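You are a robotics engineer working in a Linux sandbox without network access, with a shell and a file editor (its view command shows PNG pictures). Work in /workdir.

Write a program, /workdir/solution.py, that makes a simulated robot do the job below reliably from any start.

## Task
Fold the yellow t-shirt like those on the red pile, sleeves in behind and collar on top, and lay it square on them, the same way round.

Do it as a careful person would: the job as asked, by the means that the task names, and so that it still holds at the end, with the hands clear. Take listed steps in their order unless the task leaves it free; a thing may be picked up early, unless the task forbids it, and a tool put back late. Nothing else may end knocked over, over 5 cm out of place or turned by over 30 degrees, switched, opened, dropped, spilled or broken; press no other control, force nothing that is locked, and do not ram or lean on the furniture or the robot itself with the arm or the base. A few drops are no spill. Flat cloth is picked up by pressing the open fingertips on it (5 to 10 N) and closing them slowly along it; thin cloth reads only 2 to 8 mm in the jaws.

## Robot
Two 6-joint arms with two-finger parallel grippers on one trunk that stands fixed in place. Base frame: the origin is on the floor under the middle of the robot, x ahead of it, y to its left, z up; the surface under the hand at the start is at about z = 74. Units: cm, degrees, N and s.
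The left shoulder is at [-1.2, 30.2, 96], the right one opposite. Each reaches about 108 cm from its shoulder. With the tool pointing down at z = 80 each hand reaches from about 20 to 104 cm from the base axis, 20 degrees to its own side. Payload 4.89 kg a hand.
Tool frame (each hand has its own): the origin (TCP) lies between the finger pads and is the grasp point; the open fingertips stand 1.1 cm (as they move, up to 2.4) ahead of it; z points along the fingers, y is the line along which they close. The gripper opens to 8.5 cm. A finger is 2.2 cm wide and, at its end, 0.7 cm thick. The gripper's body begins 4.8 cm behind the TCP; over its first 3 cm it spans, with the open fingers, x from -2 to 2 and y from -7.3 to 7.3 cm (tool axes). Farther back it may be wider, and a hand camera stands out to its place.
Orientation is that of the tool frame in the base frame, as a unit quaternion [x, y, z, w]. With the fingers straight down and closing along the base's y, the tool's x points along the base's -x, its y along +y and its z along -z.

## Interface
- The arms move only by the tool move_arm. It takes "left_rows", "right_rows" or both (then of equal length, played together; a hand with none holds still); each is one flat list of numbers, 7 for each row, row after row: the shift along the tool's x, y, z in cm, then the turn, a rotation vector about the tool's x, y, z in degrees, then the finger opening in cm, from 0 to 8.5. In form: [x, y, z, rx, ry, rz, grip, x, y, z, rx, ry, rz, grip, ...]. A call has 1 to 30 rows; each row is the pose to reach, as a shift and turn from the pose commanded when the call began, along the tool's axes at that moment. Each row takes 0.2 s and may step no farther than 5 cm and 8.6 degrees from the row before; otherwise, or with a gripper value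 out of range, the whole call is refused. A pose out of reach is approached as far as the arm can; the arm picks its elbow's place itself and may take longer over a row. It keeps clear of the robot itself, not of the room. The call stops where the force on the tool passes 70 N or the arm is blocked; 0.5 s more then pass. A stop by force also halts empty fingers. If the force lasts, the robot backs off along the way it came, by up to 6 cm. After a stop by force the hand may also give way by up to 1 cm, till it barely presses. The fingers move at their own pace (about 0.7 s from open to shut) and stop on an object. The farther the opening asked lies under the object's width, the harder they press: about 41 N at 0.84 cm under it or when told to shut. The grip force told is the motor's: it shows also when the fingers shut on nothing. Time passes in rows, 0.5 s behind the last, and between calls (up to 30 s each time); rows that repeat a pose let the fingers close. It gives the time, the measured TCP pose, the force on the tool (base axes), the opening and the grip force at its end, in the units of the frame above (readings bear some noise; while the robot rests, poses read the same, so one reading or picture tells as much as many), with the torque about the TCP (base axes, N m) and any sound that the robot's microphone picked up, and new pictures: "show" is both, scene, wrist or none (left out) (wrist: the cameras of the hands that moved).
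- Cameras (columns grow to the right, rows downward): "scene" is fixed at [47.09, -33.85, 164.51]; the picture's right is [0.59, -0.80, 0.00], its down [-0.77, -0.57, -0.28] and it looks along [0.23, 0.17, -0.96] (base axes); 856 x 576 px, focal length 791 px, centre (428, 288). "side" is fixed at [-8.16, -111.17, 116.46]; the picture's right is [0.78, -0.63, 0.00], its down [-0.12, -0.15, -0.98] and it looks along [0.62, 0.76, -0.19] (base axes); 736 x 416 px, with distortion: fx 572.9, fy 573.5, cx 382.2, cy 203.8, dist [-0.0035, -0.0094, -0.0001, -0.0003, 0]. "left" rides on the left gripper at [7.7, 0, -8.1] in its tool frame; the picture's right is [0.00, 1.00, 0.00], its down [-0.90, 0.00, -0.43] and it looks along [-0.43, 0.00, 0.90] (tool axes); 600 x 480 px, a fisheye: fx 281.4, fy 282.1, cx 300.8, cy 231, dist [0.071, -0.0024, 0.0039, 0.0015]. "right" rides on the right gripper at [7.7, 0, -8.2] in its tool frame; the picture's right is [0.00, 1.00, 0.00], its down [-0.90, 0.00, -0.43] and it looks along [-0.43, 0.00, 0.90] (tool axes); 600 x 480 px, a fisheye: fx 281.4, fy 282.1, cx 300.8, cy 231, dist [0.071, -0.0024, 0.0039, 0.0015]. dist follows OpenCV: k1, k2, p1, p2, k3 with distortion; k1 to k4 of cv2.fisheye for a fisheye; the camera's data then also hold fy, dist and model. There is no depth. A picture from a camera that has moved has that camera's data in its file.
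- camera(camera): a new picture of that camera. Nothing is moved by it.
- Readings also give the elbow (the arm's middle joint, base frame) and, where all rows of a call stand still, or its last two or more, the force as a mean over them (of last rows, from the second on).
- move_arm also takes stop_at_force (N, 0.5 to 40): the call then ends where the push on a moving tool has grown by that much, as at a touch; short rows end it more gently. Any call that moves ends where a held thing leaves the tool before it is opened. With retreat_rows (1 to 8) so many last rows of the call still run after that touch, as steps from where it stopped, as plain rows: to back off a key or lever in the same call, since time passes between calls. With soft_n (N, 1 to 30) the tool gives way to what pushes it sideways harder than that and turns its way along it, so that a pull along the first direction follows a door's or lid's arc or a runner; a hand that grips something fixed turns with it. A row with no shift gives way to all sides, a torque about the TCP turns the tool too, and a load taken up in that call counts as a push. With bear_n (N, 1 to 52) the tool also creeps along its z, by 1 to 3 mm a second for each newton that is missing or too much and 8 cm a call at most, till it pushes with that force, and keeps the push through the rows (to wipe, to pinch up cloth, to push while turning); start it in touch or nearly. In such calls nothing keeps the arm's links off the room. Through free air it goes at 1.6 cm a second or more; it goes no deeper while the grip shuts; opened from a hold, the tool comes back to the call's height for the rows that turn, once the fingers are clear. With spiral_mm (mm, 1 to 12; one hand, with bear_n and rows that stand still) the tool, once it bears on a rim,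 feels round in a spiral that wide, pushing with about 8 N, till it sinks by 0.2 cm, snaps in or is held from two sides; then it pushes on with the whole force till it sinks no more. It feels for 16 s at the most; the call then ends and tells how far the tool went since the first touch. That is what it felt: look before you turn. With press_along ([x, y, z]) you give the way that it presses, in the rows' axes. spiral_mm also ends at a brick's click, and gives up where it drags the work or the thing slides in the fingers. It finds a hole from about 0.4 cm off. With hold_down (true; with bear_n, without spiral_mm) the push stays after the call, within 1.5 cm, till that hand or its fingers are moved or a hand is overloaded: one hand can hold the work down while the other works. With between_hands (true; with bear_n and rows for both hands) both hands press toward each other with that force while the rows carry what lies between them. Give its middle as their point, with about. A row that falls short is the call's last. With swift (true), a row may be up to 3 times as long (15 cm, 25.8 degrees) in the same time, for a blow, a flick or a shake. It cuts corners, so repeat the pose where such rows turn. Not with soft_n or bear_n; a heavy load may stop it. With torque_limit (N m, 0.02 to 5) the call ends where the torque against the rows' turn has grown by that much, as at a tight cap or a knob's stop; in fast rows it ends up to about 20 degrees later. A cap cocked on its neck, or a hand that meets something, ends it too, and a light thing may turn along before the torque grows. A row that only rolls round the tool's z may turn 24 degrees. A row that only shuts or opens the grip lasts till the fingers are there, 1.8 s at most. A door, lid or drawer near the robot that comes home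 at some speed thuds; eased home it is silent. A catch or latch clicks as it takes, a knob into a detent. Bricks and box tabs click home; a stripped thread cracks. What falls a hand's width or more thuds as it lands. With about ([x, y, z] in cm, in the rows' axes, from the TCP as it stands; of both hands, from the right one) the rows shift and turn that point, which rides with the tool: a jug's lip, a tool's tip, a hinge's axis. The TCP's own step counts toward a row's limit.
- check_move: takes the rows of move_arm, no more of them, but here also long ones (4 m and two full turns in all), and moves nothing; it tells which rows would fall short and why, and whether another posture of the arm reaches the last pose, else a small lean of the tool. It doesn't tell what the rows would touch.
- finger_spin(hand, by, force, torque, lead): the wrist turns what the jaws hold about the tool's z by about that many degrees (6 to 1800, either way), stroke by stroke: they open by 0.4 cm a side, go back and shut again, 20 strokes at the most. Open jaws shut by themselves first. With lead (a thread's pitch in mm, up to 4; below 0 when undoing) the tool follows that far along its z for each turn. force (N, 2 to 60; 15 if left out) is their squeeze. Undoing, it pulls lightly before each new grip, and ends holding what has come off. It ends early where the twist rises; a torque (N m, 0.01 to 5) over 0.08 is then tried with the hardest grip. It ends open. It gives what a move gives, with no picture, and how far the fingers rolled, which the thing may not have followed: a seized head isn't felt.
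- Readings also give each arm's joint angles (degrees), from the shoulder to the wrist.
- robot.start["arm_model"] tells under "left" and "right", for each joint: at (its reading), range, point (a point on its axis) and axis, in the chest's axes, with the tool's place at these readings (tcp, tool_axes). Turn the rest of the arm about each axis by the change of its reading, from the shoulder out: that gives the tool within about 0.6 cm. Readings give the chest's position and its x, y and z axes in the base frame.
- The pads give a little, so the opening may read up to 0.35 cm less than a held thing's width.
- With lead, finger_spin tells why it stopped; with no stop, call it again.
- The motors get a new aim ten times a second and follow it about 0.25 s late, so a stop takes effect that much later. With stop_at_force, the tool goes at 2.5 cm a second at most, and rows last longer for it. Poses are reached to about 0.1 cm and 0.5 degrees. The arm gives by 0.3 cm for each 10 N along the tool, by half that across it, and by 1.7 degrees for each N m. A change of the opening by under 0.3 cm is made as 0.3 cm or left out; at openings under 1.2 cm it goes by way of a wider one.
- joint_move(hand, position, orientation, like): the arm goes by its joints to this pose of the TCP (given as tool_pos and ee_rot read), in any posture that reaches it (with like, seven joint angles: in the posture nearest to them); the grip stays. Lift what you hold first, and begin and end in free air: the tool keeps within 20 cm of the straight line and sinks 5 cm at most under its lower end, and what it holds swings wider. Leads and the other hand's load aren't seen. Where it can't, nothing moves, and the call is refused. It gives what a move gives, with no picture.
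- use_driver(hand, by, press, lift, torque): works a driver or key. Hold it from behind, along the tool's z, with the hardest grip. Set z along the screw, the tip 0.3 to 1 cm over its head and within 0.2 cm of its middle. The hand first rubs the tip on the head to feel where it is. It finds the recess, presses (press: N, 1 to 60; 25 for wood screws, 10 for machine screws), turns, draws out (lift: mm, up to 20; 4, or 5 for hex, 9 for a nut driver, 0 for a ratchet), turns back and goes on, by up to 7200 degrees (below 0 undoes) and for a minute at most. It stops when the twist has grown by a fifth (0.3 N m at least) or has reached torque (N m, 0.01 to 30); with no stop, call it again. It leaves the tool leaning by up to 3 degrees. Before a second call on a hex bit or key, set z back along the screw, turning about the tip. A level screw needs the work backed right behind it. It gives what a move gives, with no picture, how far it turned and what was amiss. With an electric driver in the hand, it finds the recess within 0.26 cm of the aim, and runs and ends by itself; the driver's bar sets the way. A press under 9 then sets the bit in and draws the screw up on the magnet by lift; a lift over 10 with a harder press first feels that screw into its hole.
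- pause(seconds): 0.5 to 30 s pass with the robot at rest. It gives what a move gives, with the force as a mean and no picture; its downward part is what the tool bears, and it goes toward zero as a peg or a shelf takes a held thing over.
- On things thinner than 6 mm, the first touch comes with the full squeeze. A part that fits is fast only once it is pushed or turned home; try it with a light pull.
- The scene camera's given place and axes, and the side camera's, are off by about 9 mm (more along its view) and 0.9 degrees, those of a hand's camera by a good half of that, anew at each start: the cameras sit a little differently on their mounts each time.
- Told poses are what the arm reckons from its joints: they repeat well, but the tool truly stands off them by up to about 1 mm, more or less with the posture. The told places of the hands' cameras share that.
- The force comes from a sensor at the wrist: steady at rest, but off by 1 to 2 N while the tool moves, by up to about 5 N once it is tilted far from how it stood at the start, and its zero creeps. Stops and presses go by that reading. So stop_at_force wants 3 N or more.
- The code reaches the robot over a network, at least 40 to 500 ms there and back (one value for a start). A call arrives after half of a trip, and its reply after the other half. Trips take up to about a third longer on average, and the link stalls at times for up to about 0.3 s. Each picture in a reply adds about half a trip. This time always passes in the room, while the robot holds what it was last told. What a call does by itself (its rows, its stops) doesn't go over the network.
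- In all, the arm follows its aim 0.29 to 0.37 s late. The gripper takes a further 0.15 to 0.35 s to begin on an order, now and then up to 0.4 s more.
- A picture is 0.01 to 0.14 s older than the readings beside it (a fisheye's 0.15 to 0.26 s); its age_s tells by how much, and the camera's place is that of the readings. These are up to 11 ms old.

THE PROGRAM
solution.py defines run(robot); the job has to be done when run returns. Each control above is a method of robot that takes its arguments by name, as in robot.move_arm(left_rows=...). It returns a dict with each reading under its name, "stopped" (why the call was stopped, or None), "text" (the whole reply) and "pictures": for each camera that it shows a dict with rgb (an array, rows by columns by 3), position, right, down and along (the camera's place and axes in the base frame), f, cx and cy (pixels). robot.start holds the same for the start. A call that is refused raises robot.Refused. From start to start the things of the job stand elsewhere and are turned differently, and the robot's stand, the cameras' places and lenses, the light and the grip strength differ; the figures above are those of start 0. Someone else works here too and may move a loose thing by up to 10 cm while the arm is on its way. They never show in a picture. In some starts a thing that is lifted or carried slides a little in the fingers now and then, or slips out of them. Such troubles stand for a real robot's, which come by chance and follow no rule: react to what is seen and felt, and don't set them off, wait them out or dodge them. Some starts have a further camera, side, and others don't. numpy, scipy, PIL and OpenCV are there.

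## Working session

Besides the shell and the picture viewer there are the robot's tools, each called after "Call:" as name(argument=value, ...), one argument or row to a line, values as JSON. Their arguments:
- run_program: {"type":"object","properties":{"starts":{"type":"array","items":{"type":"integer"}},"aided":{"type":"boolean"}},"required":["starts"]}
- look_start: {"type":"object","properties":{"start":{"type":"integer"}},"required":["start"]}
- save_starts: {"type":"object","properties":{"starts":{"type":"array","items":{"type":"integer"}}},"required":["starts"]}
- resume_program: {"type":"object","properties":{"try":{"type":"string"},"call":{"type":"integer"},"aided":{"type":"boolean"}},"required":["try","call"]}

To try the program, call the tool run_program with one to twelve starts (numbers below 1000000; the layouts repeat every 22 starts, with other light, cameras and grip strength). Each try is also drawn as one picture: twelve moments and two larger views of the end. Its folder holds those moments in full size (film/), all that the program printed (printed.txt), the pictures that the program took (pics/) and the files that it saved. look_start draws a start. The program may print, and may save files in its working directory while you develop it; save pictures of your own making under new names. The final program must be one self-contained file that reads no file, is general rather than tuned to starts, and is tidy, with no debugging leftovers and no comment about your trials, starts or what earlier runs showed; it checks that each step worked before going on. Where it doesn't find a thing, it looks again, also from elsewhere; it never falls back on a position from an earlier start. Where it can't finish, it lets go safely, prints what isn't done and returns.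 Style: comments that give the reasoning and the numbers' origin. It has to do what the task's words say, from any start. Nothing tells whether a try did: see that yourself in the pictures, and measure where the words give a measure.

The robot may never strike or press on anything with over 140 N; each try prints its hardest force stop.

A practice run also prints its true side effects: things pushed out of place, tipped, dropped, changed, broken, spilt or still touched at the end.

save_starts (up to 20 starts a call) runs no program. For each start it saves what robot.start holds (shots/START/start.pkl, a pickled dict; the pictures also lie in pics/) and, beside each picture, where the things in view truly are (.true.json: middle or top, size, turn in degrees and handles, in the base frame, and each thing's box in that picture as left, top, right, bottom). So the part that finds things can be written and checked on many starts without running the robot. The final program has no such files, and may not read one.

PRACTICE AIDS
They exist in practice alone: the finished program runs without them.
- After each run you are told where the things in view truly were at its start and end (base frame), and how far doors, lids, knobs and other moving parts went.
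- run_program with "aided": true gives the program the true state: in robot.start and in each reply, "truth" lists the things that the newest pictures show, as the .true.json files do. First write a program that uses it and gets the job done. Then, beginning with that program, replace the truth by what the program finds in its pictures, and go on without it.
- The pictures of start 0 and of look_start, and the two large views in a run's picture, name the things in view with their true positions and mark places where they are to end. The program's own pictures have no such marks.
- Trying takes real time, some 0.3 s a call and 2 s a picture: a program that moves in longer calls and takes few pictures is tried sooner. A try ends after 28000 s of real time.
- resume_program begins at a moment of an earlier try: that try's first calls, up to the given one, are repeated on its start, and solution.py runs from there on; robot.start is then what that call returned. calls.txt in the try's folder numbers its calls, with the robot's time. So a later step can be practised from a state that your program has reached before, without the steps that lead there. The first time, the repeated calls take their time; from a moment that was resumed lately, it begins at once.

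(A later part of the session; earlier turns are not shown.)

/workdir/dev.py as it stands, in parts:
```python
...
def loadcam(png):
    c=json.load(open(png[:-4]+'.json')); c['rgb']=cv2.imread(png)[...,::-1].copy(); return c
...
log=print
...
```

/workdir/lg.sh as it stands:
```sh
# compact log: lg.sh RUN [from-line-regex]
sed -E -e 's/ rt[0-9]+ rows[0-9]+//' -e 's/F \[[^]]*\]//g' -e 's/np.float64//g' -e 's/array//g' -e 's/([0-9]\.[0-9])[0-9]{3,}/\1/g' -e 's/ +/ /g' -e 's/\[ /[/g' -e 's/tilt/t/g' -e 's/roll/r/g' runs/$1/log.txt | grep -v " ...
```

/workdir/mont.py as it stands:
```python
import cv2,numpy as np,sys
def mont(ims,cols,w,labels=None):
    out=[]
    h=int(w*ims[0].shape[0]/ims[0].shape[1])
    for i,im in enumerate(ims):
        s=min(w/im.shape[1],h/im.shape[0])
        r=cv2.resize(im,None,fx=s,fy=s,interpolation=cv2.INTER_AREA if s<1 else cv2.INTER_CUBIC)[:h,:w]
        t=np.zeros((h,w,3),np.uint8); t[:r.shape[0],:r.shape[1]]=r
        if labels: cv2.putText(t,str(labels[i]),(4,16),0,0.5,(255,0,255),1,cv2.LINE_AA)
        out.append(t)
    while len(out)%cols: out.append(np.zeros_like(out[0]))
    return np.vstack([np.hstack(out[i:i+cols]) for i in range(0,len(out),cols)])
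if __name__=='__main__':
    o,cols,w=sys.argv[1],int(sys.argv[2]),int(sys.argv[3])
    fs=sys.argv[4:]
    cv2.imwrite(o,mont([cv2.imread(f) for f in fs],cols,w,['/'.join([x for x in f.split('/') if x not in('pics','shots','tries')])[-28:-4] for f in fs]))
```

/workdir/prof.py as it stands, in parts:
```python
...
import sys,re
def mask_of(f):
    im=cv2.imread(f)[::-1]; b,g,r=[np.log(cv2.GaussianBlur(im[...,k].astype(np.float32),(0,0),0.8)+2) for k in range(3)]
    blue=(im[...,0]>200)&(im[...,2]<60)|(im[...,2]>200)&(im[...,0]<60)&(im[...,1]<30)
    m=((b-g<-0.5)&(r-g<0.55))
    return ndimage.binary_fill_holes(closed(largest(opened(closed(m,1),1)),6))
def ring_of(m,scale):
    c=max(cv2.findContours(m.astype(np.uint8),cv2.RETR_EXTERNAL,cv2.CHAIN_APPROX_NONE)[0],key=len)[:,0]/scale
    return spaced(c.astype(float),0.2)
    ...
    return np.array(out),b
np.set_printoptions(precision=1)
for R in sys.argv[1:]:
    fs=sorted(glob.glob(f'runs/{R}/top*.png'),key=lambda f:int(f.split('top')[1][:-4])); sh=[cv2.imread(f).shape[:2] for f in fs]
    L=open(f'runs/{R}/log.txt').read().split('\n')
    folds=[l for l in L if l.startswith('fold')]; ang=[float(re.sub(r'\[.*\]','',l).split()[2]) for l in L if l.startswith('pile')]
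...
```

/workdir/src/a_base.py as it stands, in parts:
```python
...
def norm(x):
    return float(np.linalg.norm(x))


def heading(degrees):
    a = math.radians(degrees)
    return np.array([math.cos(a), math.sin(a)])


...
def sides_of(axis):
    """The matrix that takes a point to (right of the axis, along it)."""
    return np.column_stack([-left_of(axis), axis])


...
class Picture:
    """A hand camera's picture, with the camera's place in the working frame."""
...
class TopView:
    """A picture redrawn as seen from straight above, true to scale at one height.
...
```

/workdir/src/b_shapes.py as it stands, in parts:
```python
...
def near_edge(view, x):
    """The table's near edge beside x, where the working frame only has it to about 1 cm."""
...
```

Call:
run_program(
  starts=[177,181,183,184,197,176,186,189],
)

```text
start 177: the program ran to its end; ended at 254 s after 56 calls; force stops 0; side effects: none; picture: runs/066_start177/film.png
truly, at the start (base frame, cm): yellow t-shirt middle [67.7, -35.4, 76.6], its own corners (two of the hem, then the upper outer ends) [[62.4, -32.6, 74.6], [67.7, -31.7, 74.2], [65.7, -38.3, 74.1], [78.8, -26.0, 74.7]], the middle of its top edge [73.2, -36.1, 74.2], 20% lying open; folded red t-shirt middle [38.8, -66.1, 77.1], turned -128.0 degrees; folded red t-shirt middle [39.7, -67.2, 75.0], turned -130.0 degrees
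truly, at the end (base frame, cm): yellow t-shirt middle [36.6, -65.6, 79.8], its own corners (two of the hem, then the upper outer ends) [[49.5, -70.7, 78.3], [43.4, -75.7, 80.1], [39.1, -64.0, 80.6], [34.2, -71.0, 80.2]], the middle of its top edge [45.5, -72.3, 81.8], 24% lying open; folded red t-shirt middle [38.8, -66.1, 77.1], turned -128.0 degrees; folded red t-shirt middle [39.7, -67.2, 75.0], turned -130.0 degrees
final [-1.   0.5  1.  -0.7] -0.5 0.2 {'its size': 0.5, 'its extent': 0.6, 'its edges': 1.0, 'its place': 1.5, 'a part that sticks out': 0.8, 'its corners': 2.9, 'creases': 1.4, 'a hidden front': 6.6, 'its collar': 0.2}
The yellow shirt lies folded on the pile.

start 181: the program ran to its end; ended at 463 s after 116 calls; force stops 0; side effects: none; picture: runs/066_start181/film.png
truly, at the start (base frame, cm): yellow t-shirt middle [74.9, -36.0, 76.6], its own corners (two of the hem, then the upper outer ends) [[70.5, -32.0, 74.6], [75.9, -32.4, 74.2], [72.3, -38.3, 74.1], [88.1, -29.7, 74.7]], the middle of its top edge [80.1, -38.0, 74.2], 20% lying open; folded red t-shirt middle [45.3, -58.4, 77.1], turned -129.0 degrees; folded red t-shirt middle [46.1, -59.6, 75.0], turned -132.0 degrees
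truly, at the end (base frame, cm): yellow t-shirt middle [44.8, -58.4, 79.9], its own corners (two of the hem, then the upper outer ends) [[58.4, -62.1, 77.9], [48.5, -70.0, 78.6], [45.9, -56.4, 79.9], [44.2, -60.1, 79.6]], the middle of its top edge [53.5, -65.4, 78.6], 24% lying open; folded red t-shirt middle [45.3, -58.4, 77.1], turned -129.0 degrees; folded red t-shirt middle [46.1, -59.6, 75.0], turned -132.0 degrees
final [-0.1 -0.5  0.7  0.5] -0.6 1.2 {'its size': 1.2, 'its extent': 2.6, 'its edges': 0.7, 'its place': 2.0, 'a part that sticks out': 1.3, 'its corners': 4.1, 'creases': 0.9, 'a hidden front': 5.2, 'its collar': 1.0}
trying again: the shirt is on the pile, but not neat, for its corners
final [-0.6  0.3 -1.1  1. ] -0.2 0.0 {'its size': 0.2, 'its extent': 1.6, 'its edges': 1.1, 'its place': 2.1, 'a part that sticks out': 1.3, 'its corners': 3.9, 'creases': 19.3, 'a hidden front': 13.0, 'its collar': 0.5}
Not done: the yellow shirt doesn't lie neatly folded on the pile, as the shirt is on the pile, but not neat, for its corners and creases

start 183: the program ran to its end; ended at 216 s after 51 calls; force stops 0; side effects: none; picture: runs/066_start183/film.png
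truly, at the start (base frame, cm): yellow t-shirt middle [69.7, -31.8, 76.6], its own corners (two of the hem, then the upper outer ends) [[63.9, -30.3, 74.6], [68.9, -28.2, 74.2], [68.4, -35.0, 74.1], [78.4, -20.1, 74.7]], the middle of its top edge [75.2, -31.2, 74.2], 21% lying open; folded red t-shirt middle [44.7, -70.2, 77.1], turned -123.0 degrees; folded red t-shirt middle [45.7, -71.1, 75.0], turned -125.0 degrees
truly, at the end (base frame, cm): yellow t-shirt middle [42.9, -70.0, 79.9], its own corners (two of the hem, then the upper outer ends) [[54.0, -68.4, 78.3], [51.7, -79.8, 79.1], [43.7, -67.8, 81.0], [40.7, -70.2, 80.2]], the middle of its top edge [51.9, -76.8, 82.4], 24% lying open; folded red t-shirt middle [44.7, -70.2, 77.1], turned -123.0 degrees
final [-1.2  0.2  0.4 -0.2] -1.0 0.3 {'its size': 1.0, 'its extent': 1.5, 'its edges': 1.2, 'its place': 1.7, 'a part that sticks out': 1.3, 'its corners': 2.6, 'creases': 1.9, 'a hidden front': 10.5, 'its collar': 0.2}
The yellow shirt lies folded on the pile.

start 184: the program ran to its end; ended at 560 s after 122 calls; force stops 0; side effects: none; picture: runs/066_start184/film.png
truly, at the start (base frame, cm): yellow t-shirt middle [68.9, -33.0, 76.6], its own corners (two of the hem, then the upper outer ends) [[63.5, -30.5, 74.6], [68.7, -29.2, 74.2], [67.1, -35.9, 74.1], [79.6, -23.0, 74.7]], the middle of its top edge [74.4, -33.3, 74.2], 21% lying open; folded red t-shirt middle [48.9, -77.4, 77.1], turned -133.0 degrees; folded red t-shirt middle [49.2, -78.6, 75.0], turned -135.0 degrees
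truly, at the end (base frame, cm): yellow t-shirt middle [47.7, -76.4, 79.9], its own corners (two of the hem, then the upper outer ends) [[61.2, -83.1, 78.1], [55.5, -88.3, 79.1], [51.1, -75.0, 79.3], [45.0, -80.0, 79.9]], the middle of its top edge [55.0, -84.0, 81.4], 25% lying open; folded red t-shirt middle [48.9, -77.4, 77.1], turned -133.0 degrees; folded red t-shirt middle [49.2, -78.6, 75.0], turned -135.0 degrees; checked napkin middle [72.6, -99.1, 75.5], its own corners [[73.4, -94.4, 74.1], [81.9, -95.2, 74.1], [82.6, -106.0, 74.1], [59.1, -98.8, 74.1]], 33% lying open
final [-1.6 -1.1 -0.4  1.3] -2.8 0.9 {'its size': 2.8, 'its extent': 2.2, 'its edges': 1.6, 'its place': 1.6, 'a part that sticks out': 1.3, 'its corners': 3.2, 'creases': 2.7, 'a hidden front': 1.6, 'its collar': 1.0}
trying again: the shirt is on the pile, but not neat, for its size
final [-0.5 -0.8  0.3  0.5] -1.3 0.9 {'its size': 1.3, 'its extent': 1.8, 'its edges': 0.8, 'its place': 1.4, 'a part that sticks out': 1.4, 'its corners': 3.6, 'creases': 2.9, 'a hidden front': 6.5, 'its collar': 1.0}
The yellow shirt lies folded on the pile.

start 197: the program ran to its end; ended at 488 s after 117 calls; force stops 0; side effects: none; picture: runs/066_start197/film.png
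truly, at the start (base frame, cm): yellow t-shirt middle [69.5, -36.6, 76.6], its own corners (two of the hem, then the upper outer ends) [[63.6, -35.5, 74.6], [68.4, -33.0, 74.2], [68.4, -39.9, 74.1], [77.4, -24.4, 74.7]], the middle of its top edge [74.9, -35.6, 74.2], 20% lying open; folded red t-shirt middle [56.6, -67.7, 77.1], turned -122.0 degrees; folded red t-shirt middle [57.7, -68.6, 75.0], turned -125.0 degrees
truly, at the end (base frame, cm): yellow t-shirt middle [56.3, -67.8, 80.4], its own corners (two of the hem, then the upper outer ends) [[67.6, -72.4, 79.2], [63.8, -76.1, 79.6], [55.6, -63.1, 79.7], [57.1, -67.5, 80.5]], the middle of its top edge [66.2, -74.3, 80.1], 21% lying open; folded red t-shirt middle [56.6, -67.9, 77.1], turned -123.0 degrees; folded red t-shirt middle [57.7, -68.6, 75.0], turned -125.0 degrees; checked napkin middle [72.6, -99.1, 75.5], its own corners [[73.4, -94.4, 74.1], [81.9, -95.2, 74.1], [82.6, -106.0, 74.1], [59.1, -98.8, 74.1]], 33% lying open
final [-1.6 -0.7 -4.   1.5] -1.8 -1.9 {'its size': 1.9, 'its extent': 2.1, 'its edges': 4.0, 'its place': 4.0, 'a part that sticks out': 3.3, 'its corners': 3.8, 'creases': 9.4, 'a hidden front': -2.2, 'its collar': 0.8}
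trying again: the shirt is on the pile, but not neat, for its edges and its place and a part that sticks out and its corners
final [-0.4 -1.4 -2.6  1.5] -1.8 -1.0 {'its size': 1.8, 'its extent': 1.8, 'its edges': 2.6, 'its place': 2.2, 'a part that sticks out': 2.2, 'its corners': 3.4, 'creases': 5.7, 'a hidden front': 6.1, 'its collar': 1.2}
Not done: the yellow shirt doesn't lie neatly folded on the pile, as the shirt is on the pile, but not neat, for its edges and a part that sticks out

start 176: the program ran to its end; ended at 564 s after 132 calls; force stops 0; side effects: none; picture: runs/066_start176/film.png
truly, at the start (base frame, cm): yellow t-shirt middle [69.9, -32.2, 76.6], its own corners (two of the hem, then the upper outer ends) [[64.9, -28.9, 74.6], [70.3, -28.5, 74.2], [67.7, -34.9, 74.1], [82.0, -24.0, 74.7]], the middle of its top edge [75.3, -33.4, 74.2], 20% lying open; folded red t-shirt middle [45.0, -61.6, 77.1], turned -137.0 degrees; folded red t-shirt middle [44.9, -63.0, 75.0], turned -140.0 degrees
truly, at the end (base frame, cm): yellow t-shirt middle [76.6, -39.7, 74.7], its own corners (two of the hem, then the upper outer ends) [[58.7, -22.3, 75.3], [64.5, -19.7, 75.7], [83.2, -50.3, 76.1], [85.4, -47.1, 75.0]], the middle of its top edge [90.4, -56.6, 74.2], 52% lying open; table caddy leaflet middle [104.6, -73.4, 87.3], turned -135.0 degrees; wooden caddy middle [79.0, -53.5, 51.5], turned -135.0 degrees; folded red t-shirt middle [45.0, -61.6, 77.1], turned -137.0 degrees; folded red t-shirt middle [44.9, -63.0, 75.0], turned -140.0 degrees
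final [-1.5 -2.2 -4.1  2.4] -3.6 -1.5 {'its size': 3.6, 'its extent': -1.0, 'its edges': 4.1, 'its place': 3.8, 'a part that sticks out': 1.0, 'its corners': 3.2, 'creases': 5.8, 'a hidden front': 14.4, 'its collar': 2.0}
trying again: the shirt is on the pile, but not neat, for its size and its edges and its place
trying again: the first side isn't folded straight
trying again: the first side isn't folded straight
Not done: the yellow shirt doesn't lie neatly folded on the pile, as too much time has gone

start 186: the program ran to its end; ended at 208 s after 52 calls; force stops 0; side effects: none; picture: runs/066_start186/film.png
truly, at the start (base frame, cm): yellow t-shirt middle [80.7, -33.9, 76.6], its own corners (two of the hem, then the upper outer ends) [[76.5, -29.6, 74.6], [81.9, -30.3, 74.2], [77.9, -36.0, 74.1], [94.2, -28.4, 74.7]], the middle of its top edge [85.7, -36.2, 74.2], 21% lying open; folded red t-shirt middle [53.1, -63.3, 77.1], turned -165.0 degrees; folded red t-shirt middle [53.0, -64.1, 75.0], turned -168.0 degrees
truly, at the end (base frame, cm): yellow t-shirt middle [52.0, -61.7, 80.3], its own corners (two of the hem, then the upper outer ends) [[58.1, -74.7, 78.1], [51.5, -72.6, 79.5], [55.3, -60.6, 81.1], [49.6, -63.9, 80.2]], the middle of its top edge [54.6, -73.3, 82.3], 23% lying open; folded red t-shirt middle [53.1, -63.3, 77.1], turned -165.0 degrees; folded red t-shirt middle [53.0, -64.1, 75.0], turned -168.0 degrees
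final [-1.6 -0.6  0.3  0.5] -2.2 0.8 {'its size': 2.2, 'its extent': 2.1, 'its edges': 1.6, 'its place': 1.4, 'a part that sticks out': 1.4, 'its corners': 3.5, 'creases': 1.7, 'a hidden front': 5.1, 'its collar': 0.2}
The yellow shirt lies folded on the pile.

start 189: the program ran to its end; ended at 207 s after 52 calls; force stops 0; side effects: none; picture: runs/066_start189/film.png
truly, at the start (base frame, cm): yellow t-shirt middle [74.4, -40.3, 76.6], its own corners (two of the hem, then the upper outer ends) [[69.0, -37.7, 74.6], [74.3, -36.6, 74.2], [72.5, -43.2, 74.1], [85.3, -30.6, 74.7]], the middle of its top edge [79.9, -40.8, 74.2], 20% lying open; folded red t-shirt middle [53.0, -67.1, 77.1], turned -125.0 degrees; folded red t-shirt middle [54.0, -68.0, 75.0], turned -128.0 degrees
truly, at the end (base frame, cm): yellow t-shirt middle [51.3, -65.6, 79.7], its own corners (two of the hem, then the upper outer ends) [[59.6, -73.4, 79.3], [56.1, -79.7, 78.8], [53.4, -63.1, 80.1], [53.6, -66.8, 80.7]], the middle of its top edge [62.6, -70.5, 79.8], 25% lying open; folded red t-shirt middle [53.0, -67.0, 77.1], turned -125.0 degrees; folded red t-shirt middle [54.0, -68.0, 75.0], turned -128.0 degrees
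final [-0.1 -0.9  1.2 -0.9] -1.0 0.3 {'its size': 1.0, 'its extent': 1.0, 'its edges': 1.2, 'its place': 1.6, 'a part that sticks out': 0.8, 'its corners': 1.2, 'creases': 1.4, 'a hidden front': 6.0, 'its collar': 2.8}
The yellow shirt lies folded on the pile.
```

```bash
cd /workdir; python3 fin.py $(ls runs | grep ^066) ; cp v/a.png v/b.png; for r in runs/066*; do echo $r; sh lg.sh ${r#runs/} | grep -E "^(layout|strip|widths|packet|final|TROUBLE|   SHORT)" | grep -v "False 3[0-9][0-9]\."; done; python3 wing.py $(ls runs | grep ^066)
```

```text
066_start176 top 0.0 ext [18.55 22.08] fill 0.81 dW -3.6 dL -1.5 turn -8
066_start177 top 0.0 ext [21.14 23.99] fill 0.86 dW -0.5 dL 0.2 turn -1
066_start181 top 0.0 ext [22.1  25.85] fill 0.77 dW -0.6 dL 1.2 turn 1
066_start181 top 0.0 ext [21.53 25.46] fill 0.78 dW -0.2 dL 0.0 turn -4
066_start183 top 0.0 ext [20.65 24.67] fill 0.85 dW -1.0 dL 0.3 turn -2
066_start184 top 0.0 ext [20.23 25.62] fill 0.77 dW -2.8 dL 0.9 turn -1
066_start184 top 0.0 ext [21.53 25.46] fill 0.79 dW -1.3 dL 0.9 turn -1
066_start186 top 0.0 ext [20.71 25.44] fill 0.77 dW -2.2 dL 0.8 turn 0
066_start189 top 0.0 ext [20.79 24.62] fill 0.86 dW -1.0 dL 0.3 turn -2
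066_start197 top 0.0 ext [23.58 22.2 ] fill 0.68 dW -1.8 dL -1.9 turn -13
066_start197 top 0.0 ext [22.51 22.83] fill 0.74 dW -1.8 dL -1.0 turn 5
runs/066_start176
layout [27.4 3.1] 88.8 0.7 {-1: (1.6), 1: (0.9)} {-1: (26.2), 1: (24.7)} False 1645.64
layout [34.3 2.9] 87.6 {-1: (0.5)} {-1: (25.7)} {'left': (10.2), 'right': (8.5)} {'left': (9.1), 'right': (9.7)}
strip [35. 26.2] 93.5 17.5 47.0 2.0 -1.4
widths -0.4 -2.3
packet [35.3 6.8] 93.2 19.5 18.7 0.5 edge 1.2 4.2 14.4
final [-1.5 -2.2 -4.1 2.4] -3.5 -1.4 -7.7 -2.0
TROUBLE the shirt is on the pile, but not neat, for its size and its edges and its place 
layout [69.7 -12.4] 84.2 4.4 {-1: (25.7), 1: (24.6)} {-1: (8.1), 1: (13.3)} True 429.36
layout [26. 2.] 86.8 0.4 {-1: (3.5), 1: (3.2)} {-1: (25.7), 1: (26.6)} False 1577.08
layout [25.1 2.2] 86.4 0.6 {-1: (2.2), 1: (0.8)} {-1: (26.4), 1: (27.0)} False 1678.76
layout [34.1 1.1] 88.1 {-1: (2.1)} {-1: (26.7)} {'left': (6.8), 'right': (9.5)} {'left': (9.1), 'right': (9.7)}
TROUBLE the first side isn't folded straight 
layout [35. 1.2] 92.3 1.2 {-1: (2.0), 1: (9.9)} {-1: (24.9), 1: (12.1)} False 1223.6
layout [24.8 1.6] 83.7 0.6 {-1: (1.7), 1: (0.7)} {-1: (26.0), 1: (26.9)} False 1738.6
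layout [31.4 1.2] 81.4 {-1: (2.1)} {-1: (26.1)} {'left': (9.8), 'right': (8.9)} {'left': (9.1), 'right': (9.7)}
TROUBLE the first side isn't folded straight 
layout [33.6 0.9] 92.3 1.2 {-1: (2.7), 1: (7.4)} {-1: (20.9), 1: (15.2)} False 1281.72
layout [25.1 2.1] 85.1 0.6 {-1: (1.0), 1: (1.0)} {-1: (25.9), 1: (26.6)} False 1759.72
layout [31.8 1.5] 84.2 {-1: (1.4)} {-1: (25.7)} {'left': (9.7), 'right': (9.8)} {'left': (9.1), 'right': (9.7)}
runs/066_start177
layout [26.7 4. ] 88.2 0.8 {-1: (2.2), 1: (2.7)} {-1: (26.6), 1: (26.6)} False 1634.32
layout [25.8 3.4] 86.6 0.9 {-1: (0.8), 1: (1.1)} {-1: (25.9), 1: (27.6)} False 1727.72
layout [33.7 2.6] 86.2 {-1: (0.6)} {-1: (26.0)} {'left': (9.1), 'right': (8.8)} {'left': (9.1), 'right': (9.6)}
strip [33.9 26. ] 90.5 19.0 47.7 0.9 -2.1
widths 0.0 -0.5
packet [34.1 6.8] 89.6 20.0 21.5 0.7 edge -0.3 4.0 17.4
final [-1. 0.5 1. -0.7] -0.5 0.2 -0.8 -0.25
runs/066_start181
layout [27.5 3.5] 88.9 1.0 {-1: (1.3), 1: (0.3)} {-1: (26.4), 1: (27.0)} False 1714.64
layout [34.4 2.9] 88.5 {-1: (0.3)} {-1: (25.9)} {'left': (9.2), 'right': (9.8)} {'left': (9.1), 'right': (9.6)}
strip [34.4 26.4] 92.7 19.1 47.4 1.6 -1.9
widths 1.0 -0.0
packet [34.4 7.4] 91.3 20.4 21.1 0.4 edge 0.5 4.2 16.9
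final [-0.1 -0.5 0.7 0.5] -0.5 1.2 1.2 1.0
TROUBLE the shirt is on the pile, but not neat, for its corners 
layout [68.5 -18.3] 88.2 3.7 {-1: (23.5), 1: (21.8)} {-1: (8.9), 1: (16.0)} True 521.68
layout [28.1 4. ] 90.0 0.5 {-1: (1.2), 1: (0.3)} {-1: (26.8), 1: (26.6)} False 1692.88
layout [36.1 3.9] 90.8 {-1: (0.6)} {-1: (26.3)} {'left': (7.6), 'right': (9.0)} {'left': (9.1), 'right': (9.6)}
strip [33.9 27.3] 90.8 19.4 47.0 0.8 -2.2
widths 0.3 -0.0
packet [34.4 6.8] 89.8 20.1 20.7 0.3 edge 0.4 4.5 16.2
final [-0.6 0.3 -1.1 1. ] -0.2 0.0 -4.1 -0.5
runs/066_start183
layout [27.6 4.1] 89.3 0.5 {-1: (1.3), 1: (0.5)} {-1: (26.4), 1: (26.6)} False 1693.76
layout [33.7 3.6] 87.0 {-1: (0.3)} {-1: (25.7)} {'left': (8.7), 'right': (9.4)} {'left': (9.1), 'right': (9.6)}
strip [33.9 27. ] 86.8 20.3 47.4 0.5 -1.5
widths 0.6 0.6
packet [33.4 6.2] 86.2 20.4 21.6 0.4 edge -1.2 3.8 17.8
final [-1.2 0.2 0.4 -0.2] -1.0 0.2 -2.0 -0.25
runs/066_start184
layout [27.7 4.3] 89.3 0.5 {-1: (0.9), 1: (0.4)} {-1: (26.2), 1: (26.8)} False 1700.88
layout [34.5 3.8] 89.0 {-1: (0.4)} {-1: (25.6)} {'left': (8.8), 'right': (10.2)} {'left': (9.1), 'right': (9.6)}
strip [34.3 27.3] 89.4 19.4 47.7 0.7 -1.8
widths 0.3 -0.5
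packet [34.3 7.4] 88.7 20.0 21.1 1.2 edge 0.5 4.1 17.0
final [-1.6 -1.1 -0.4 1.3] -2.7 0.9 -0.5 1.0
TROUBLE the shirt is on the pile, but not neat, for its size 
layout [82.5 -0. ] 86.1 4.5 {-1: (23.4), 1: (23.4)} {-1: (10.7), 1: (11.2)} True 458.4
layout [28.2 4.5] 89.8 0.6 {-1: (2.2), 1: (2.4)} {-1: (26.4), 1: (26.8)} False 1622.16
layout [26.8 3. ] 89.3 0.6 {-1: (0.6), 1: (0.7)} {-1: (25.9), 1: (27.0)} False 1737.2
layout [33.4 2.6] 88.2 {-1: (0.7)} {-1: (26.0)} {'left': (8.5), 'right': (10.2)} {'left': (9.1), 'right': (9.6)}
strip [33.3 25.9] 87.7 19.2 47.5 1.0 -1.4
widths 0.1 -0.4
packet [33.8 7.5] 87.8 19.9 21.1 0.3 edge 0.6 4.1 16.9
final [-0.5 -0.8 0.3 0.5] -1.2 0.8 -0.7 -1.0
runs/066_start186
layout [28.4 3.8] 90.4 0.8 {-1: (0.8), 1: (1.5)} {-1: (25.5), 1: (27.0)} False 1632.48
layout [31.6 3.8] 88.7 {-1: (0.4)} {-1: (25.3)} {'left': (9.5), 'right': (8.7)} {'left': (9.1), 'right': (9.7)}
strip [30.9 27.1] 89.5 19.0 47.4 0.6 -1.9
widths -0.3 -0.8
packet [30.6 7.2] 88.0 19.4 21.1 0.4 edge 0.3 4.1 16.9
final [-1.6 -0.6 0.3 0.5] -2.2 0.7 0.0 0.25
runs/066_start189
layout [27.8 4.9] 90.2 0.5 {-1: (0.5), 1: (0.8)} {-1: (26.5), 1: (27.0)} False 1700.04
layout [37.6 4. ] 94.8 {-1: (0.6)} {-1: (25.9)} {'left': (5.8), 'right': (7.1)} {'left': (9.1), 'right': (9.6)}
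strip [32.2 26.9] 94.5 18.1 47.5 0.7 -2.2
widths -1.1 -1.7
packet [34.9 7.2] 93.7 18.4 21.8 0.5 edge 0.1 4.2 17.5
final [-0.1 -0.9 1.2 -0.9] -0.9 0.3 -1.8 -2.75
runs/066_start197
layout [27.3 3.4] 88.6 0.6 {-1: (1.2), 1: (0.6)} {-1: (26.0), 1: (27.6)} False 1753.48
layout [31.9 3.2] 87.6 {-1: (0.5)} {-1: (25.4)} {'left': (9.5), 'right': (7.4)} {'left': (9.1), 'right': (9.7)}
strip [31.6 26.4] 94.6 17.5 47.3 1.9 -1.7
widths -0.1 -1.3
packet [32.4 7.5] 90.7 18.9 18.6 0.9 edge 1.4 3.6 14.8
final [-1.6 -0.7 -4. 1.5] -1.8 -1.8 -13.3 0.75
TROUBLE the shirt is on the pile, but not neat, for its edges and its place and a part that sticks out and its corners 
layout [72.8 1.2] 94.7 5.4 {-1: (24.5), 1: (25.7)} {-1: (9.9), 1: (16.6)} True 434.2
layout [28.3 3.8] 90.2 0.5 {-1: (0.8), 1: (0.8)} {-1: (25.1), 1: (26.5)} False 1691.8
layout [33.8 4. ] 91.0 {-1: (0.2)} {-1: (24.1)} {'left': (9.6), 'right': (8.4)} {'left': (9.1), 'right': (9.6)}
strip [32.4 26.9] 94.8 18.5 47.4 1.0 -1.4
widths -0.6 -0.8
packet [34.2 7.2] 93.5 18.8 18.9 0.8 edge 1.4 4.1 14.7
final [-0.4 -1.4 -2.6 1.5] -1.7 -0.9 4.8 1.25
066 176 clamp 93.3 strip +0.3 box -0.3 com +0.2 [-8.98  9.68] [-9.87  9.89] [-10.23   9.92] [-8.61  9.81] wing 164 73
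066 177 clamp 89.6 strip +0.9 box -1.8 com -0.2 [-10.21   9.66] [-10.24  10.26] [-10.4    9.85] [-10.18  10.07] wing 148 94
066 181 clamp 91.3 strip +1.4 box -3.1 com +0.3 [-10.24  10.26] [-10.29  10.48] [-10.17  10.73] [-9.06 10.95] wing 171 96
066 181 clamp 89.9 strip +0.9 box -2.0 com +0.2 [-10.17   9.96] [-10.18  10.07] [-10.07  10.31] [-9.7 10.3] wing 183 94
066 183 clamp 86.2 strip +0.6 box -1.2 com -0.0 [-10.34  10.09] [-10.23  10.37] [-10.26  10.64] [-9.96 10.46] wing 41 66
066 184 clamp 88.8 strip +0.7 box -1.4 com -0.1 [-10.19   9.81] [-10.14  10.24] [-10.13  10.38] [-9.85 10.28] wing 52 38
066 184 clamp 87.8 strip -0.1 box +0.1 com -0.3 [-10.17   9.59] [-10.07  10.19] [-10.24  10.39] [-9.93 10.22] wing 164 97
066 186 clamp 88.1 strip +1.5 box -3.0 com +0.3 [-10.03  10.  ] [-9.88  9.88] [-9.93  9.96] [-9.35 10.16] wing 78 55
066 189 clamp 93.8 strip +0.8 box -1.5 com +0.3 [-9.1   9.19] [-9.27  9.33] [-9.19  9.66] [-8.86  9.48] wing 163 84
066 197 clamp 90.8 strip +3.9 box -7.9 com +0.6 [-9.57 10.18] [-10.03  10.23] [-9.21 10.05] [-7.39  9.48] wing 108 25
066 197 clamp 93.5 strip +1.3 box -2.6 com +0.5 [-9.48  9.69] [-9.52  9.81] [-8.72 10.  ] [-8.91  8.63] wing 168 51
```

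View /workdir/v/b.png

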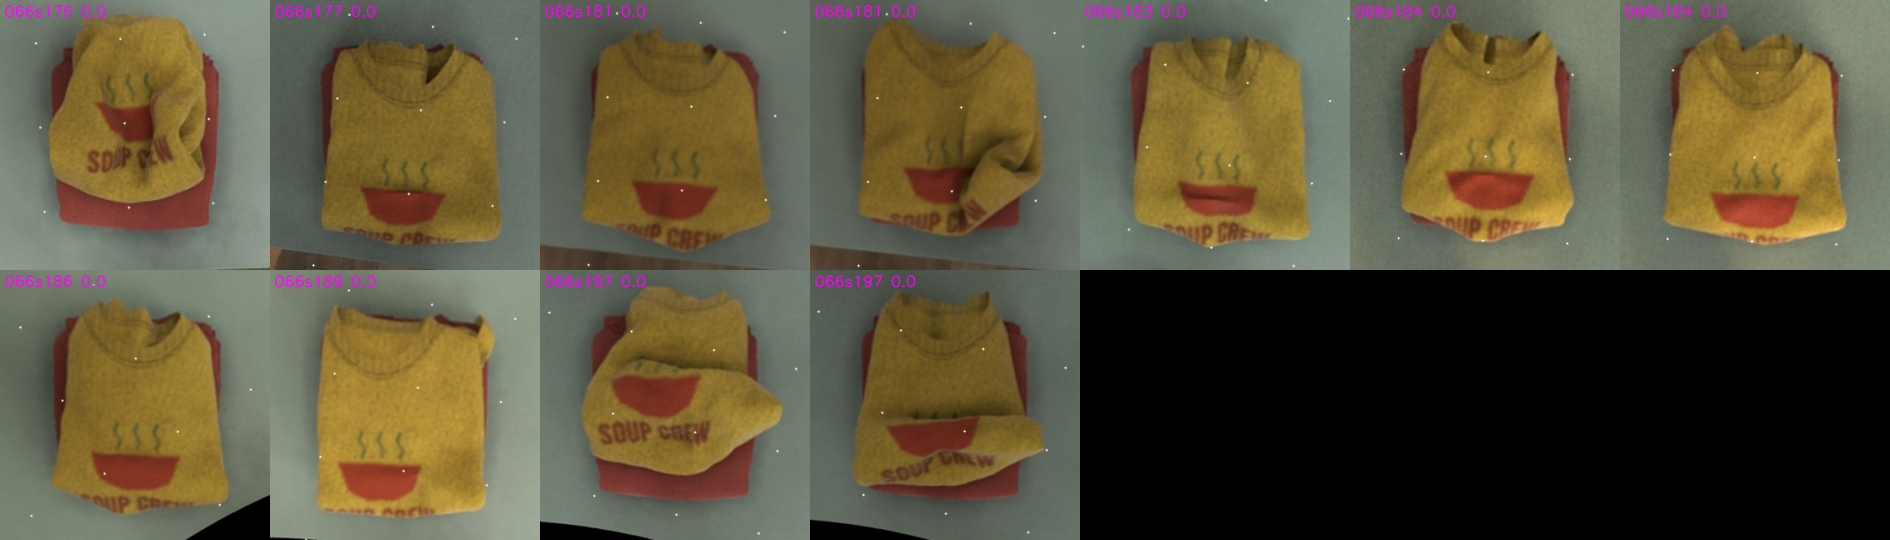

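View /workdir/v/a.png

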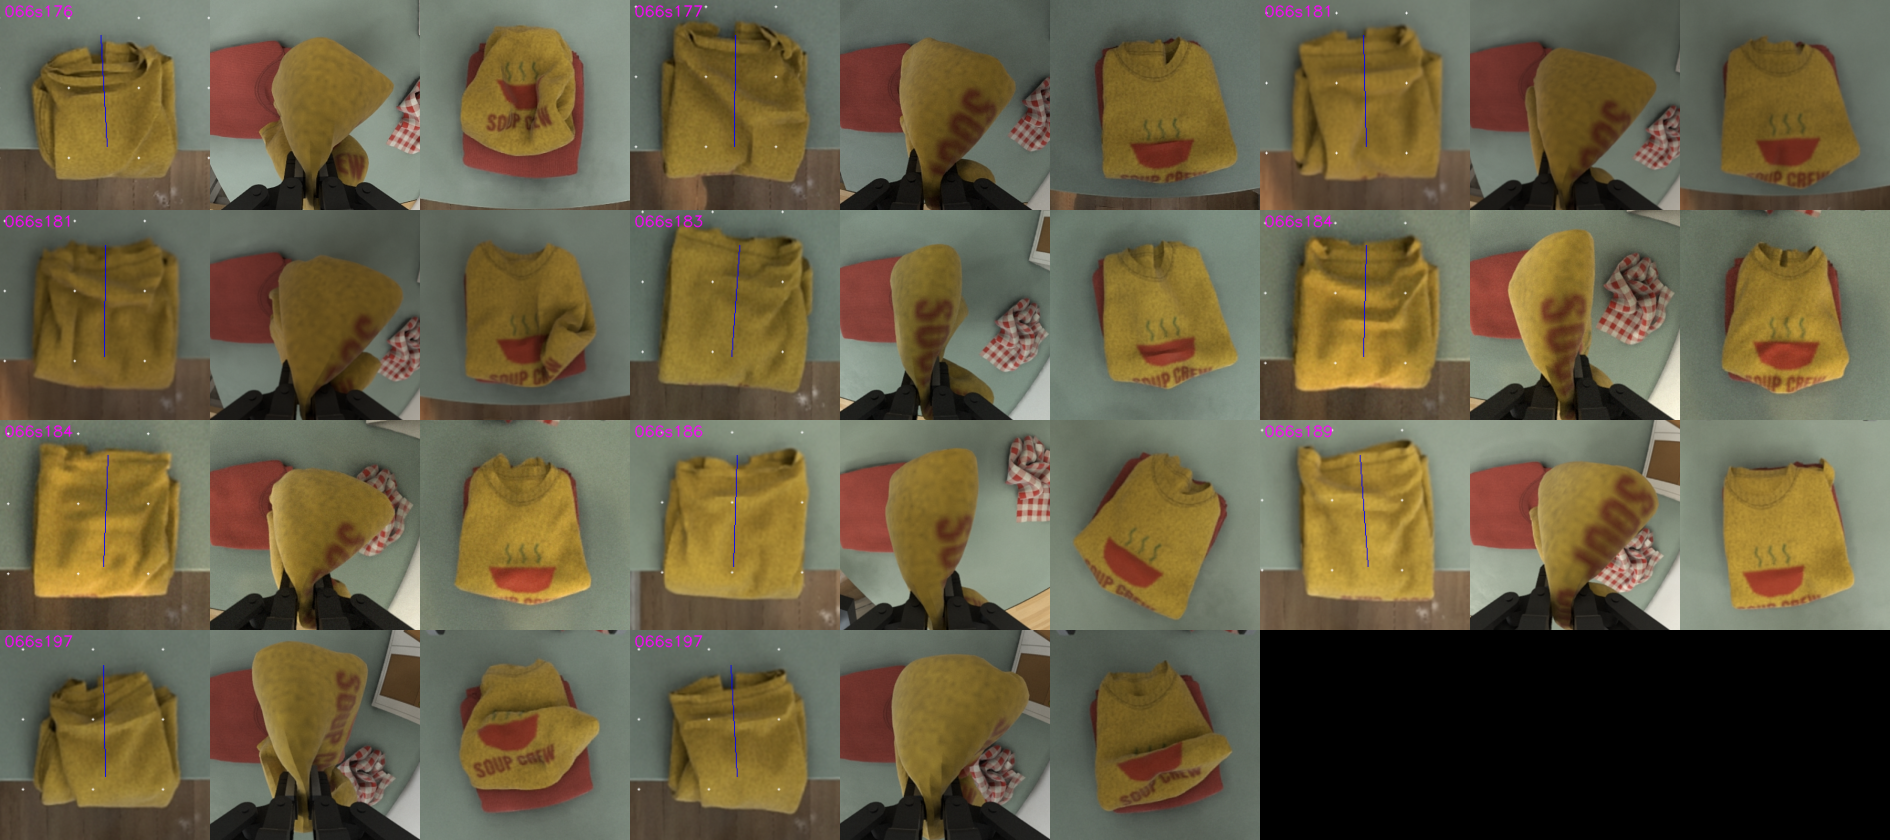

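```bash
cd /workdir && cat > t25.py <<'E'
from dev import *
import sys,re
src=open('prof.py').read(); exec(src[src.index('def mask_of'):src.index('np.set_printoptions')])
np.set_printoptions(precision=1,sign=' ',linewidth=220)
rows=[]
for R in sorted(os.listdir('runs')):
    if not (R[:3] in ('049','050','051','052','053','061') or R[:3]>='066') or not os.path.exists(f'runs/{R}/log.txt'): continue
    fs=sorted(glob.glob(f'runs/{R}/top*.png'),key=lambda f:int(f.split('top')[1][:-4])); sh=[cv2.imread(f).shape[:2] for f in fs]
    fin=[fs[i] for i,s in enumerate(sh) if s==(480,480) and sh[i-1]==(416,544)]
    packs=[fs[i] for i,s in enumerate(sh) if s==(416,544) and sh[i-1]==(448,448) and i+2<len(sh) and sh[i+2]==(480,480)]
    for l in open(f'runs/{R}/log.txt'):
        if l.startswith('pile'): ang=float(l.split(']')[1].split()[0])
        if l.startswith('packet'): P=l.split(']')[1].split()
        if l.startswith('final') and fin and packs:
            r=ring_of(mask_of(fin.pop(0)),10); loc=r@sides_of(heading(ang)); top=loc[:,1].max()
            w=np.array([np.ptp(loc[abs(loc[:,1]-top+d)<0.6,0]) for d in (4,6,10,14,19)])
            r=ring_of(mask_of(packs.pop(0)),8); l2=r@sides_of(heading(float(P[0]))); t2=l2[:,1].max()
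            w2=np.array([np.ptp(l2[abs(l2[:,1]-t2+d)<0.6,0]) for d in (4,6,10,14,18)])
            rows.append((float(P[-1]),'%s hang %.1f edge %+.1f len %.1f'%(R[:3]+R[9:].rjust(4),float(P[-1]),float(P[-3]),float(P[2])),'table',w2,'final',w,'loss',w2-w,'ext %.1f'%np.ptp(loc[:,1])))
for r in sorted(rows,key=lambda r:r[0]): print(*r[1:])
E
python3 t25.py
cat > t26.py <<'E'
from dev import *
for R in sorted(os.listdir('runs')):
    if not (R[:3] in ('052','053','061') or R[:3]>='066'): continue
    z=pickle.load(open(f'runs/{R}/state.pkl','rb')); out=[]
    for p in sorted(glob.glob(f'runs/{R}/pics/*_right.png')):
        c=loadcam(p); pic=Picture(c,z['o'],z['f'])
        pic.place+=0
        if norm(pic.place-(35,18.3,60.5))<2:
            ax=np.column_stack([(0,-1,0),(-1,0,0),(0,0,-1)]); pic.place+=ax@z['shift']['right']
            v=TopView(pic,(-4,-8),(100,64),0.3,5.0); out.append(round(float(near_edge(v,34)),1))
    print(R,out,[l.split('edge')[1].split()[0][:5] for l in open(f'runs/{R}/log.txt') if l.startswith('packet')])
E
python3 t26.py
```

```text
066 176 hang 14.4 edge +1.2 len 18.7 table [ 19.2  20.2  19.9  19.6  16.9] final [ 15.   15.4  17.   18.3  17.5] loss [ 4.2  4.8  2.8  1.4 -0.6] ext 22.1
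066 197 hang 14.8 edge +1.4 len 18.9 table [ 18.5  18.6  19.2  19.6  17.2] final [ 15.5  16.4  17.8  19.6  21.9] loss [ 3.   2.2  1.4 -0.1 -4.7] ext 22.8
066 197 hang 14.8 edge +1.4 len 18.7 table [ 17.8  18.6  19.6  20.6  18.6] final [ 14.3  15.7  18.5  23.6  16.9] loss [ 3.4  2.9  1.2 -2.9  1.7] ext 22.2
050 119 hang 15.0 edge -0.2 len 20.0 table [ 20.7  20.   19.8  19.6  19.3] final [ 18.5  19.1  19.5  20.1  20.1] loss [ 2.2  0.9  0.2 -0.5 -0.8] ext 25.0
050 129 hang 15.4 edge +0.3 len 19.8 table [ 20.3  19.9  20.   20.3  20.3] final [ 15.7  16.4  17.3  19.   20. ] loss [ 4.5  3.6  2.7  1.2  0.3] ext 24.2
050 124 hang 15.8 edge +0.2 len 20.6 table [ 17.9  17.8  18.9  19.8  20.9] final [ 16.6  16.5  18.   19.3  21.4] loss [ 1.3  1.3  0.9  0.6 -0.5] ext 24.4
052 116 hang 15.9 edge -0.1 len 20.5 table [ 17.9  18.2  19.3  19.8  20.1] final [ 19.5  19.4  19.4  18.6  18.3] loss [-1.5 -1.2 -0.1  1.3  1.8] ext 24.0
050 124 hang 16.0 edge +0.2 len 20.4 table [ 17.8  18.3  20.4  21.9  21.7] final [ 16.4  17.8  19.6  19.7  19.7] loss [ 1.4  0.5  0.8  2.2  2. ] ext 26.1
050 129 hang 16.2 edge +0.4 len 20.6 table [ 18.9  19.8  20.   21.4  22.5] final [ 13.   16.5  18.5  18.   20.2] loss [ 5.9  3.2  1.5  3.4  2.3] ext 28.4
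066 181 hang 16.2 edge +0.4 len 20.8 table [ 19.9  20.1  20.4  20.4  20.3] final [ 19.2  20.   20.5  20.9  21. ] loss [ 0.7  0.1 -0.1 -0.5 -0.7] ext 25.5
050 124 hang 16.2 edge +0.2 len 21.0 table [ 17.7  17.9  17.2  18.4  19.9] final [ 14.3  16.3  17.2  19.4  22.1] loss [ 3.5  1.6  0.  -1.  -2.2] ext 25.3
049 104 hang 16.3 edge +0.2 len 20.3 table [ 19.4  19.8  20.5  20.5  20.5] final [ 17.3  17.9  18.9  19.5  21.5] loss [ 2.1  2.   1.5  1.  -1. ] ext 23.9
051 124 hang 16.3 edge +0.2 len 20.9 table [ 18.7  18.2  18.1  18.1  18.5] final [ 16.1  17.5  18.2  18.5  19. ] loss [ 2.6  0.7 -0.1 -0.5 -0.5] ext 25.1
050 129 hang 16.4 edge +0.3 len 20.7 table [ 19.7  19.6  20.1  21.   20.9] final [ 16.3  16.1  17.1  18.8  22. ] loss [ 3.4  3.5  3.1  2.2 -1.1] ext 24.3
051 119 hang 16.5 edge -0.3 len 21.6 table [ 20.3  20.6  21.3  21.4  21.5] final [ 18.   18.6  19.2  20.2  21.1] loss [ 2.4  2.   2.1  1.3  0.4] ext 25.0
052 129 hang 16.6 edge +0.6 len 20.8 table [ 19.5  19.8  19.9  19.8  19.8] final [ 17.7  18.3  18.5  19.2  20.6] loss [ 1.8  1.5  1.4  0.6 -0.8] ext 24.4
061 160 hang 16.8 edge +0.6 len 21.0 table [ 19.8  20.4  20.3  20.3  20.2] final [ 18.2  18.7  19.4  19.4  20.2] loss [ 1.6  1.7  0.8  0.8  0. ] ext 23.7
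051 129 hang 16.8 edge +0.5 len 21.3 table [ 20.   20.4  21.3  22.1  22.8] final [ 18.8  20.4  19.6  17.4  16.1] loss [ 1.2 -0.   1.7  4.7  6.7] ext 25.8
061 165 hang 16.9 edge -0.2 len 21.7 table [ 19.7  19.9  19.9  19.8  19.3] final [ 17.7  18.   18.6  18.8  18.6] loss [ 2.1  1.9  1.3  1.   0.7] ext 24.5
066 181 hang 16.9 edge +0.5 len 21.2 table [ 19.9  20.8  20.9  20.8  21. ] final [ 17.1  18.3  19.1  20.   21.4] loss [ 2.9  2.5  1.8  0.7 -0.4] ext 25.8
066 186 hang 16.9 edge +0.3 len 21.1 table [ 18.6  19.5  19.9  19.7  20. ] final [ 16.   17.1  17.7  18.6  19.6] loss [ 2.7  2.5  2.2  1.1  0.4] ext 25.4
053 138 hang 17.0 edge +0.0 len 21.1 table [ 21.4  21.6  21.7  21.7  21.5] final [ 18.5  19.   21.5  20.8  18.7] loss [ 2.9  2.6  0.2  0.9  2.8] ext 24.2
066 184 hang 17.0 edge +0.6 len 21.1 table [ 19.3  20.4  20.6  20.3  20.3] final [ 17.4  18.1  18.8  19.5  20.3] loss [ 1.9  2.3  1.8  0.8 -0.1] ext 25.5
050 119 hang 17.0 edge -0.2 len 20.9 table [ 18.9  19.   19.3  19.8  20.9] final [ 16.   16.7  17.9  18.9  19.6] loss [ 2.8  2.3  1.4  0.9  1.3] ext 25.4
066 184 hang 17.0 edge +0.5 len 21.2 table [ 19.6  20.3  20.5  20.5  20.4] final [ 15.8  16.   16.9  18.1  19.8] loss [ 3.8  4.2  3.6  2.4  0.6] ext 25.6
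061 174 hang 17.2 edge -0.5 len 22.0 table [ 20.7  21.3  19.5  20.4  20.2] final [ 17.3  19.   18.7  19.4  20.3] loss [ 3.4  2.3  0.8  1.  -0.1] ext 26.9
053 143 hang 17.4 edge +0.6 len 21.5 table [ 18.5  19.9  20.8  21.   21.5] final [ 17.1  18.2  19.5  20.3  21.1] loss [ 1.4  1.7  1.3  0.7  0.4] ext 25.3
051 130 hang 17.4 edge -0.5 len 22.0 table [ 21.8  21.5  21.8  22.2  21.8] final [ 20.9  21.4  22.   22.7  19.8] loss [ 1.   0.1 -0.2 -0.4  2. ] ext 25.1
066 177 hang 17.5 edge -0.4 len 21.5 table [ 18.8  20.4  20.2  20.8  20.3] final [ 18.8  19.2  19.5  20.1  20.7] loss [-0.   1.2  0.7  0.6 -0.4] ext 24.0
066 189 hang 17.5 edge +0.1 len 21.8 table [ 18.1  18.4  18.8  18.7  18.5] final [ 20.2  19.7  19.4  19.7  19.3] loss [-2.1 -1.3 -0.6 -1.  -0.7] ext 24.6
049 106 hang 17.5 edge -0.1 len 22.1 table [ 19.5  19.8  19.9  20.2  20.5] final [ 18.3  18.7  19.6  19.8  20.5] loss [ 1.2  1.1  0.3  0.4 -0.1] ext 25.0
053 151 hang 17.6 edge -1.2 len 22.6 table [ 21.1  21.4  21.2  20.9  20.8] final [ 20.   19.6  20.   20.2  20.4] loss [ 1.1  1.8  1.2  0.7  0.5] ext 24.3
050 130 hang 17.8 edge -0.6 len 21.9 table [ 19.3  19.6  20.1  20.4  20.2] final [ 18.5  19.   19.   19.3  20.4] loss [ 0.8  0.6  1.1  1.1 -0.2] ext 25.2
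066 183 hang 17.9 edge -1.3 len 21.7 table [ 19.6  20.4  20.8  20.7  20.7] final [ 17.8  18.2  19.2  19.7  20.3] loss [ 1.8  2.3  1.7  0.9  0.5] ext 24.7
053 146 hang 17.9 edge -0.7 len 22.1 table [ 17.5  17.8  18.3  18.9  19.1] final [ 15.4  17.2  17.9  18.4  18.9] loss [ 2.1  0.5  0.4  0.5  0.2] ext 27.3
061 168 hang 18.3 edge -0.7 len 22.3 table [ 18.3  18.5  18.4  18.8  19.4] final [ 17.9  18.1  18.3  18.6  19.1] loss [ 0.4  0.4  0.1  0.2  0.4] ext 25.5
052_start116 [-0.2, -0.2, -0.1, -0.1] ['-0.09']
052_start124 [] []
052_start129 [] ['0.600']
052_start130 [] []
053_start138 [0.1, 0.0, 0.0, 0.0] ['2.664']
053_start143 [0.5, 0.4, 0.4, 0.3, 0.4, 0.3] ['0.600']
053_start146 [] ['-0.69']
053_start151 [] ['-1.19']
061_start160 [0.5, 0.5, 0.5, 0.4] ['0.600']
061_start165 [0.3, -0.1, 0.1, 0.1] ['-0.19']
061_start168 [] ['-0.69']
061_start174 [] ['-0.49']
066_start176 [1.2, 1.1, 1.1, 1.0, 1.2, 1.1, 1.0, 1.0, 1.0, 1.1, 0.9, 1.1, 1.1, 0.9, 1.1] ['1.200']
066_start177 [] ['-0.39']
066_start181 [0.5, 0.4, 0.5, 0.5, 0.4, 0.5, 0.4, 0.3, 0.4] ['0.500', '0.400']
066_start183 [] ['-1.29']
066_start184 [0.6, 0.6, 0.7, 0.6, 0.6, 0.7, 0.5, 0.5, 0.5, 0.5] ['0.500', '0.600']
066_start186 [0.2, 0.2, 0.2, 0.3] ['0.300']
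066_start189 [0.1, 0.1, 0.2, 0.1] ['0.100']
066_start197 [1.3, 1.2, 1.2, 1.3, 1.3, 1.3, 1.3, 1.4, 1.2] ['1.400', '1.400']
```

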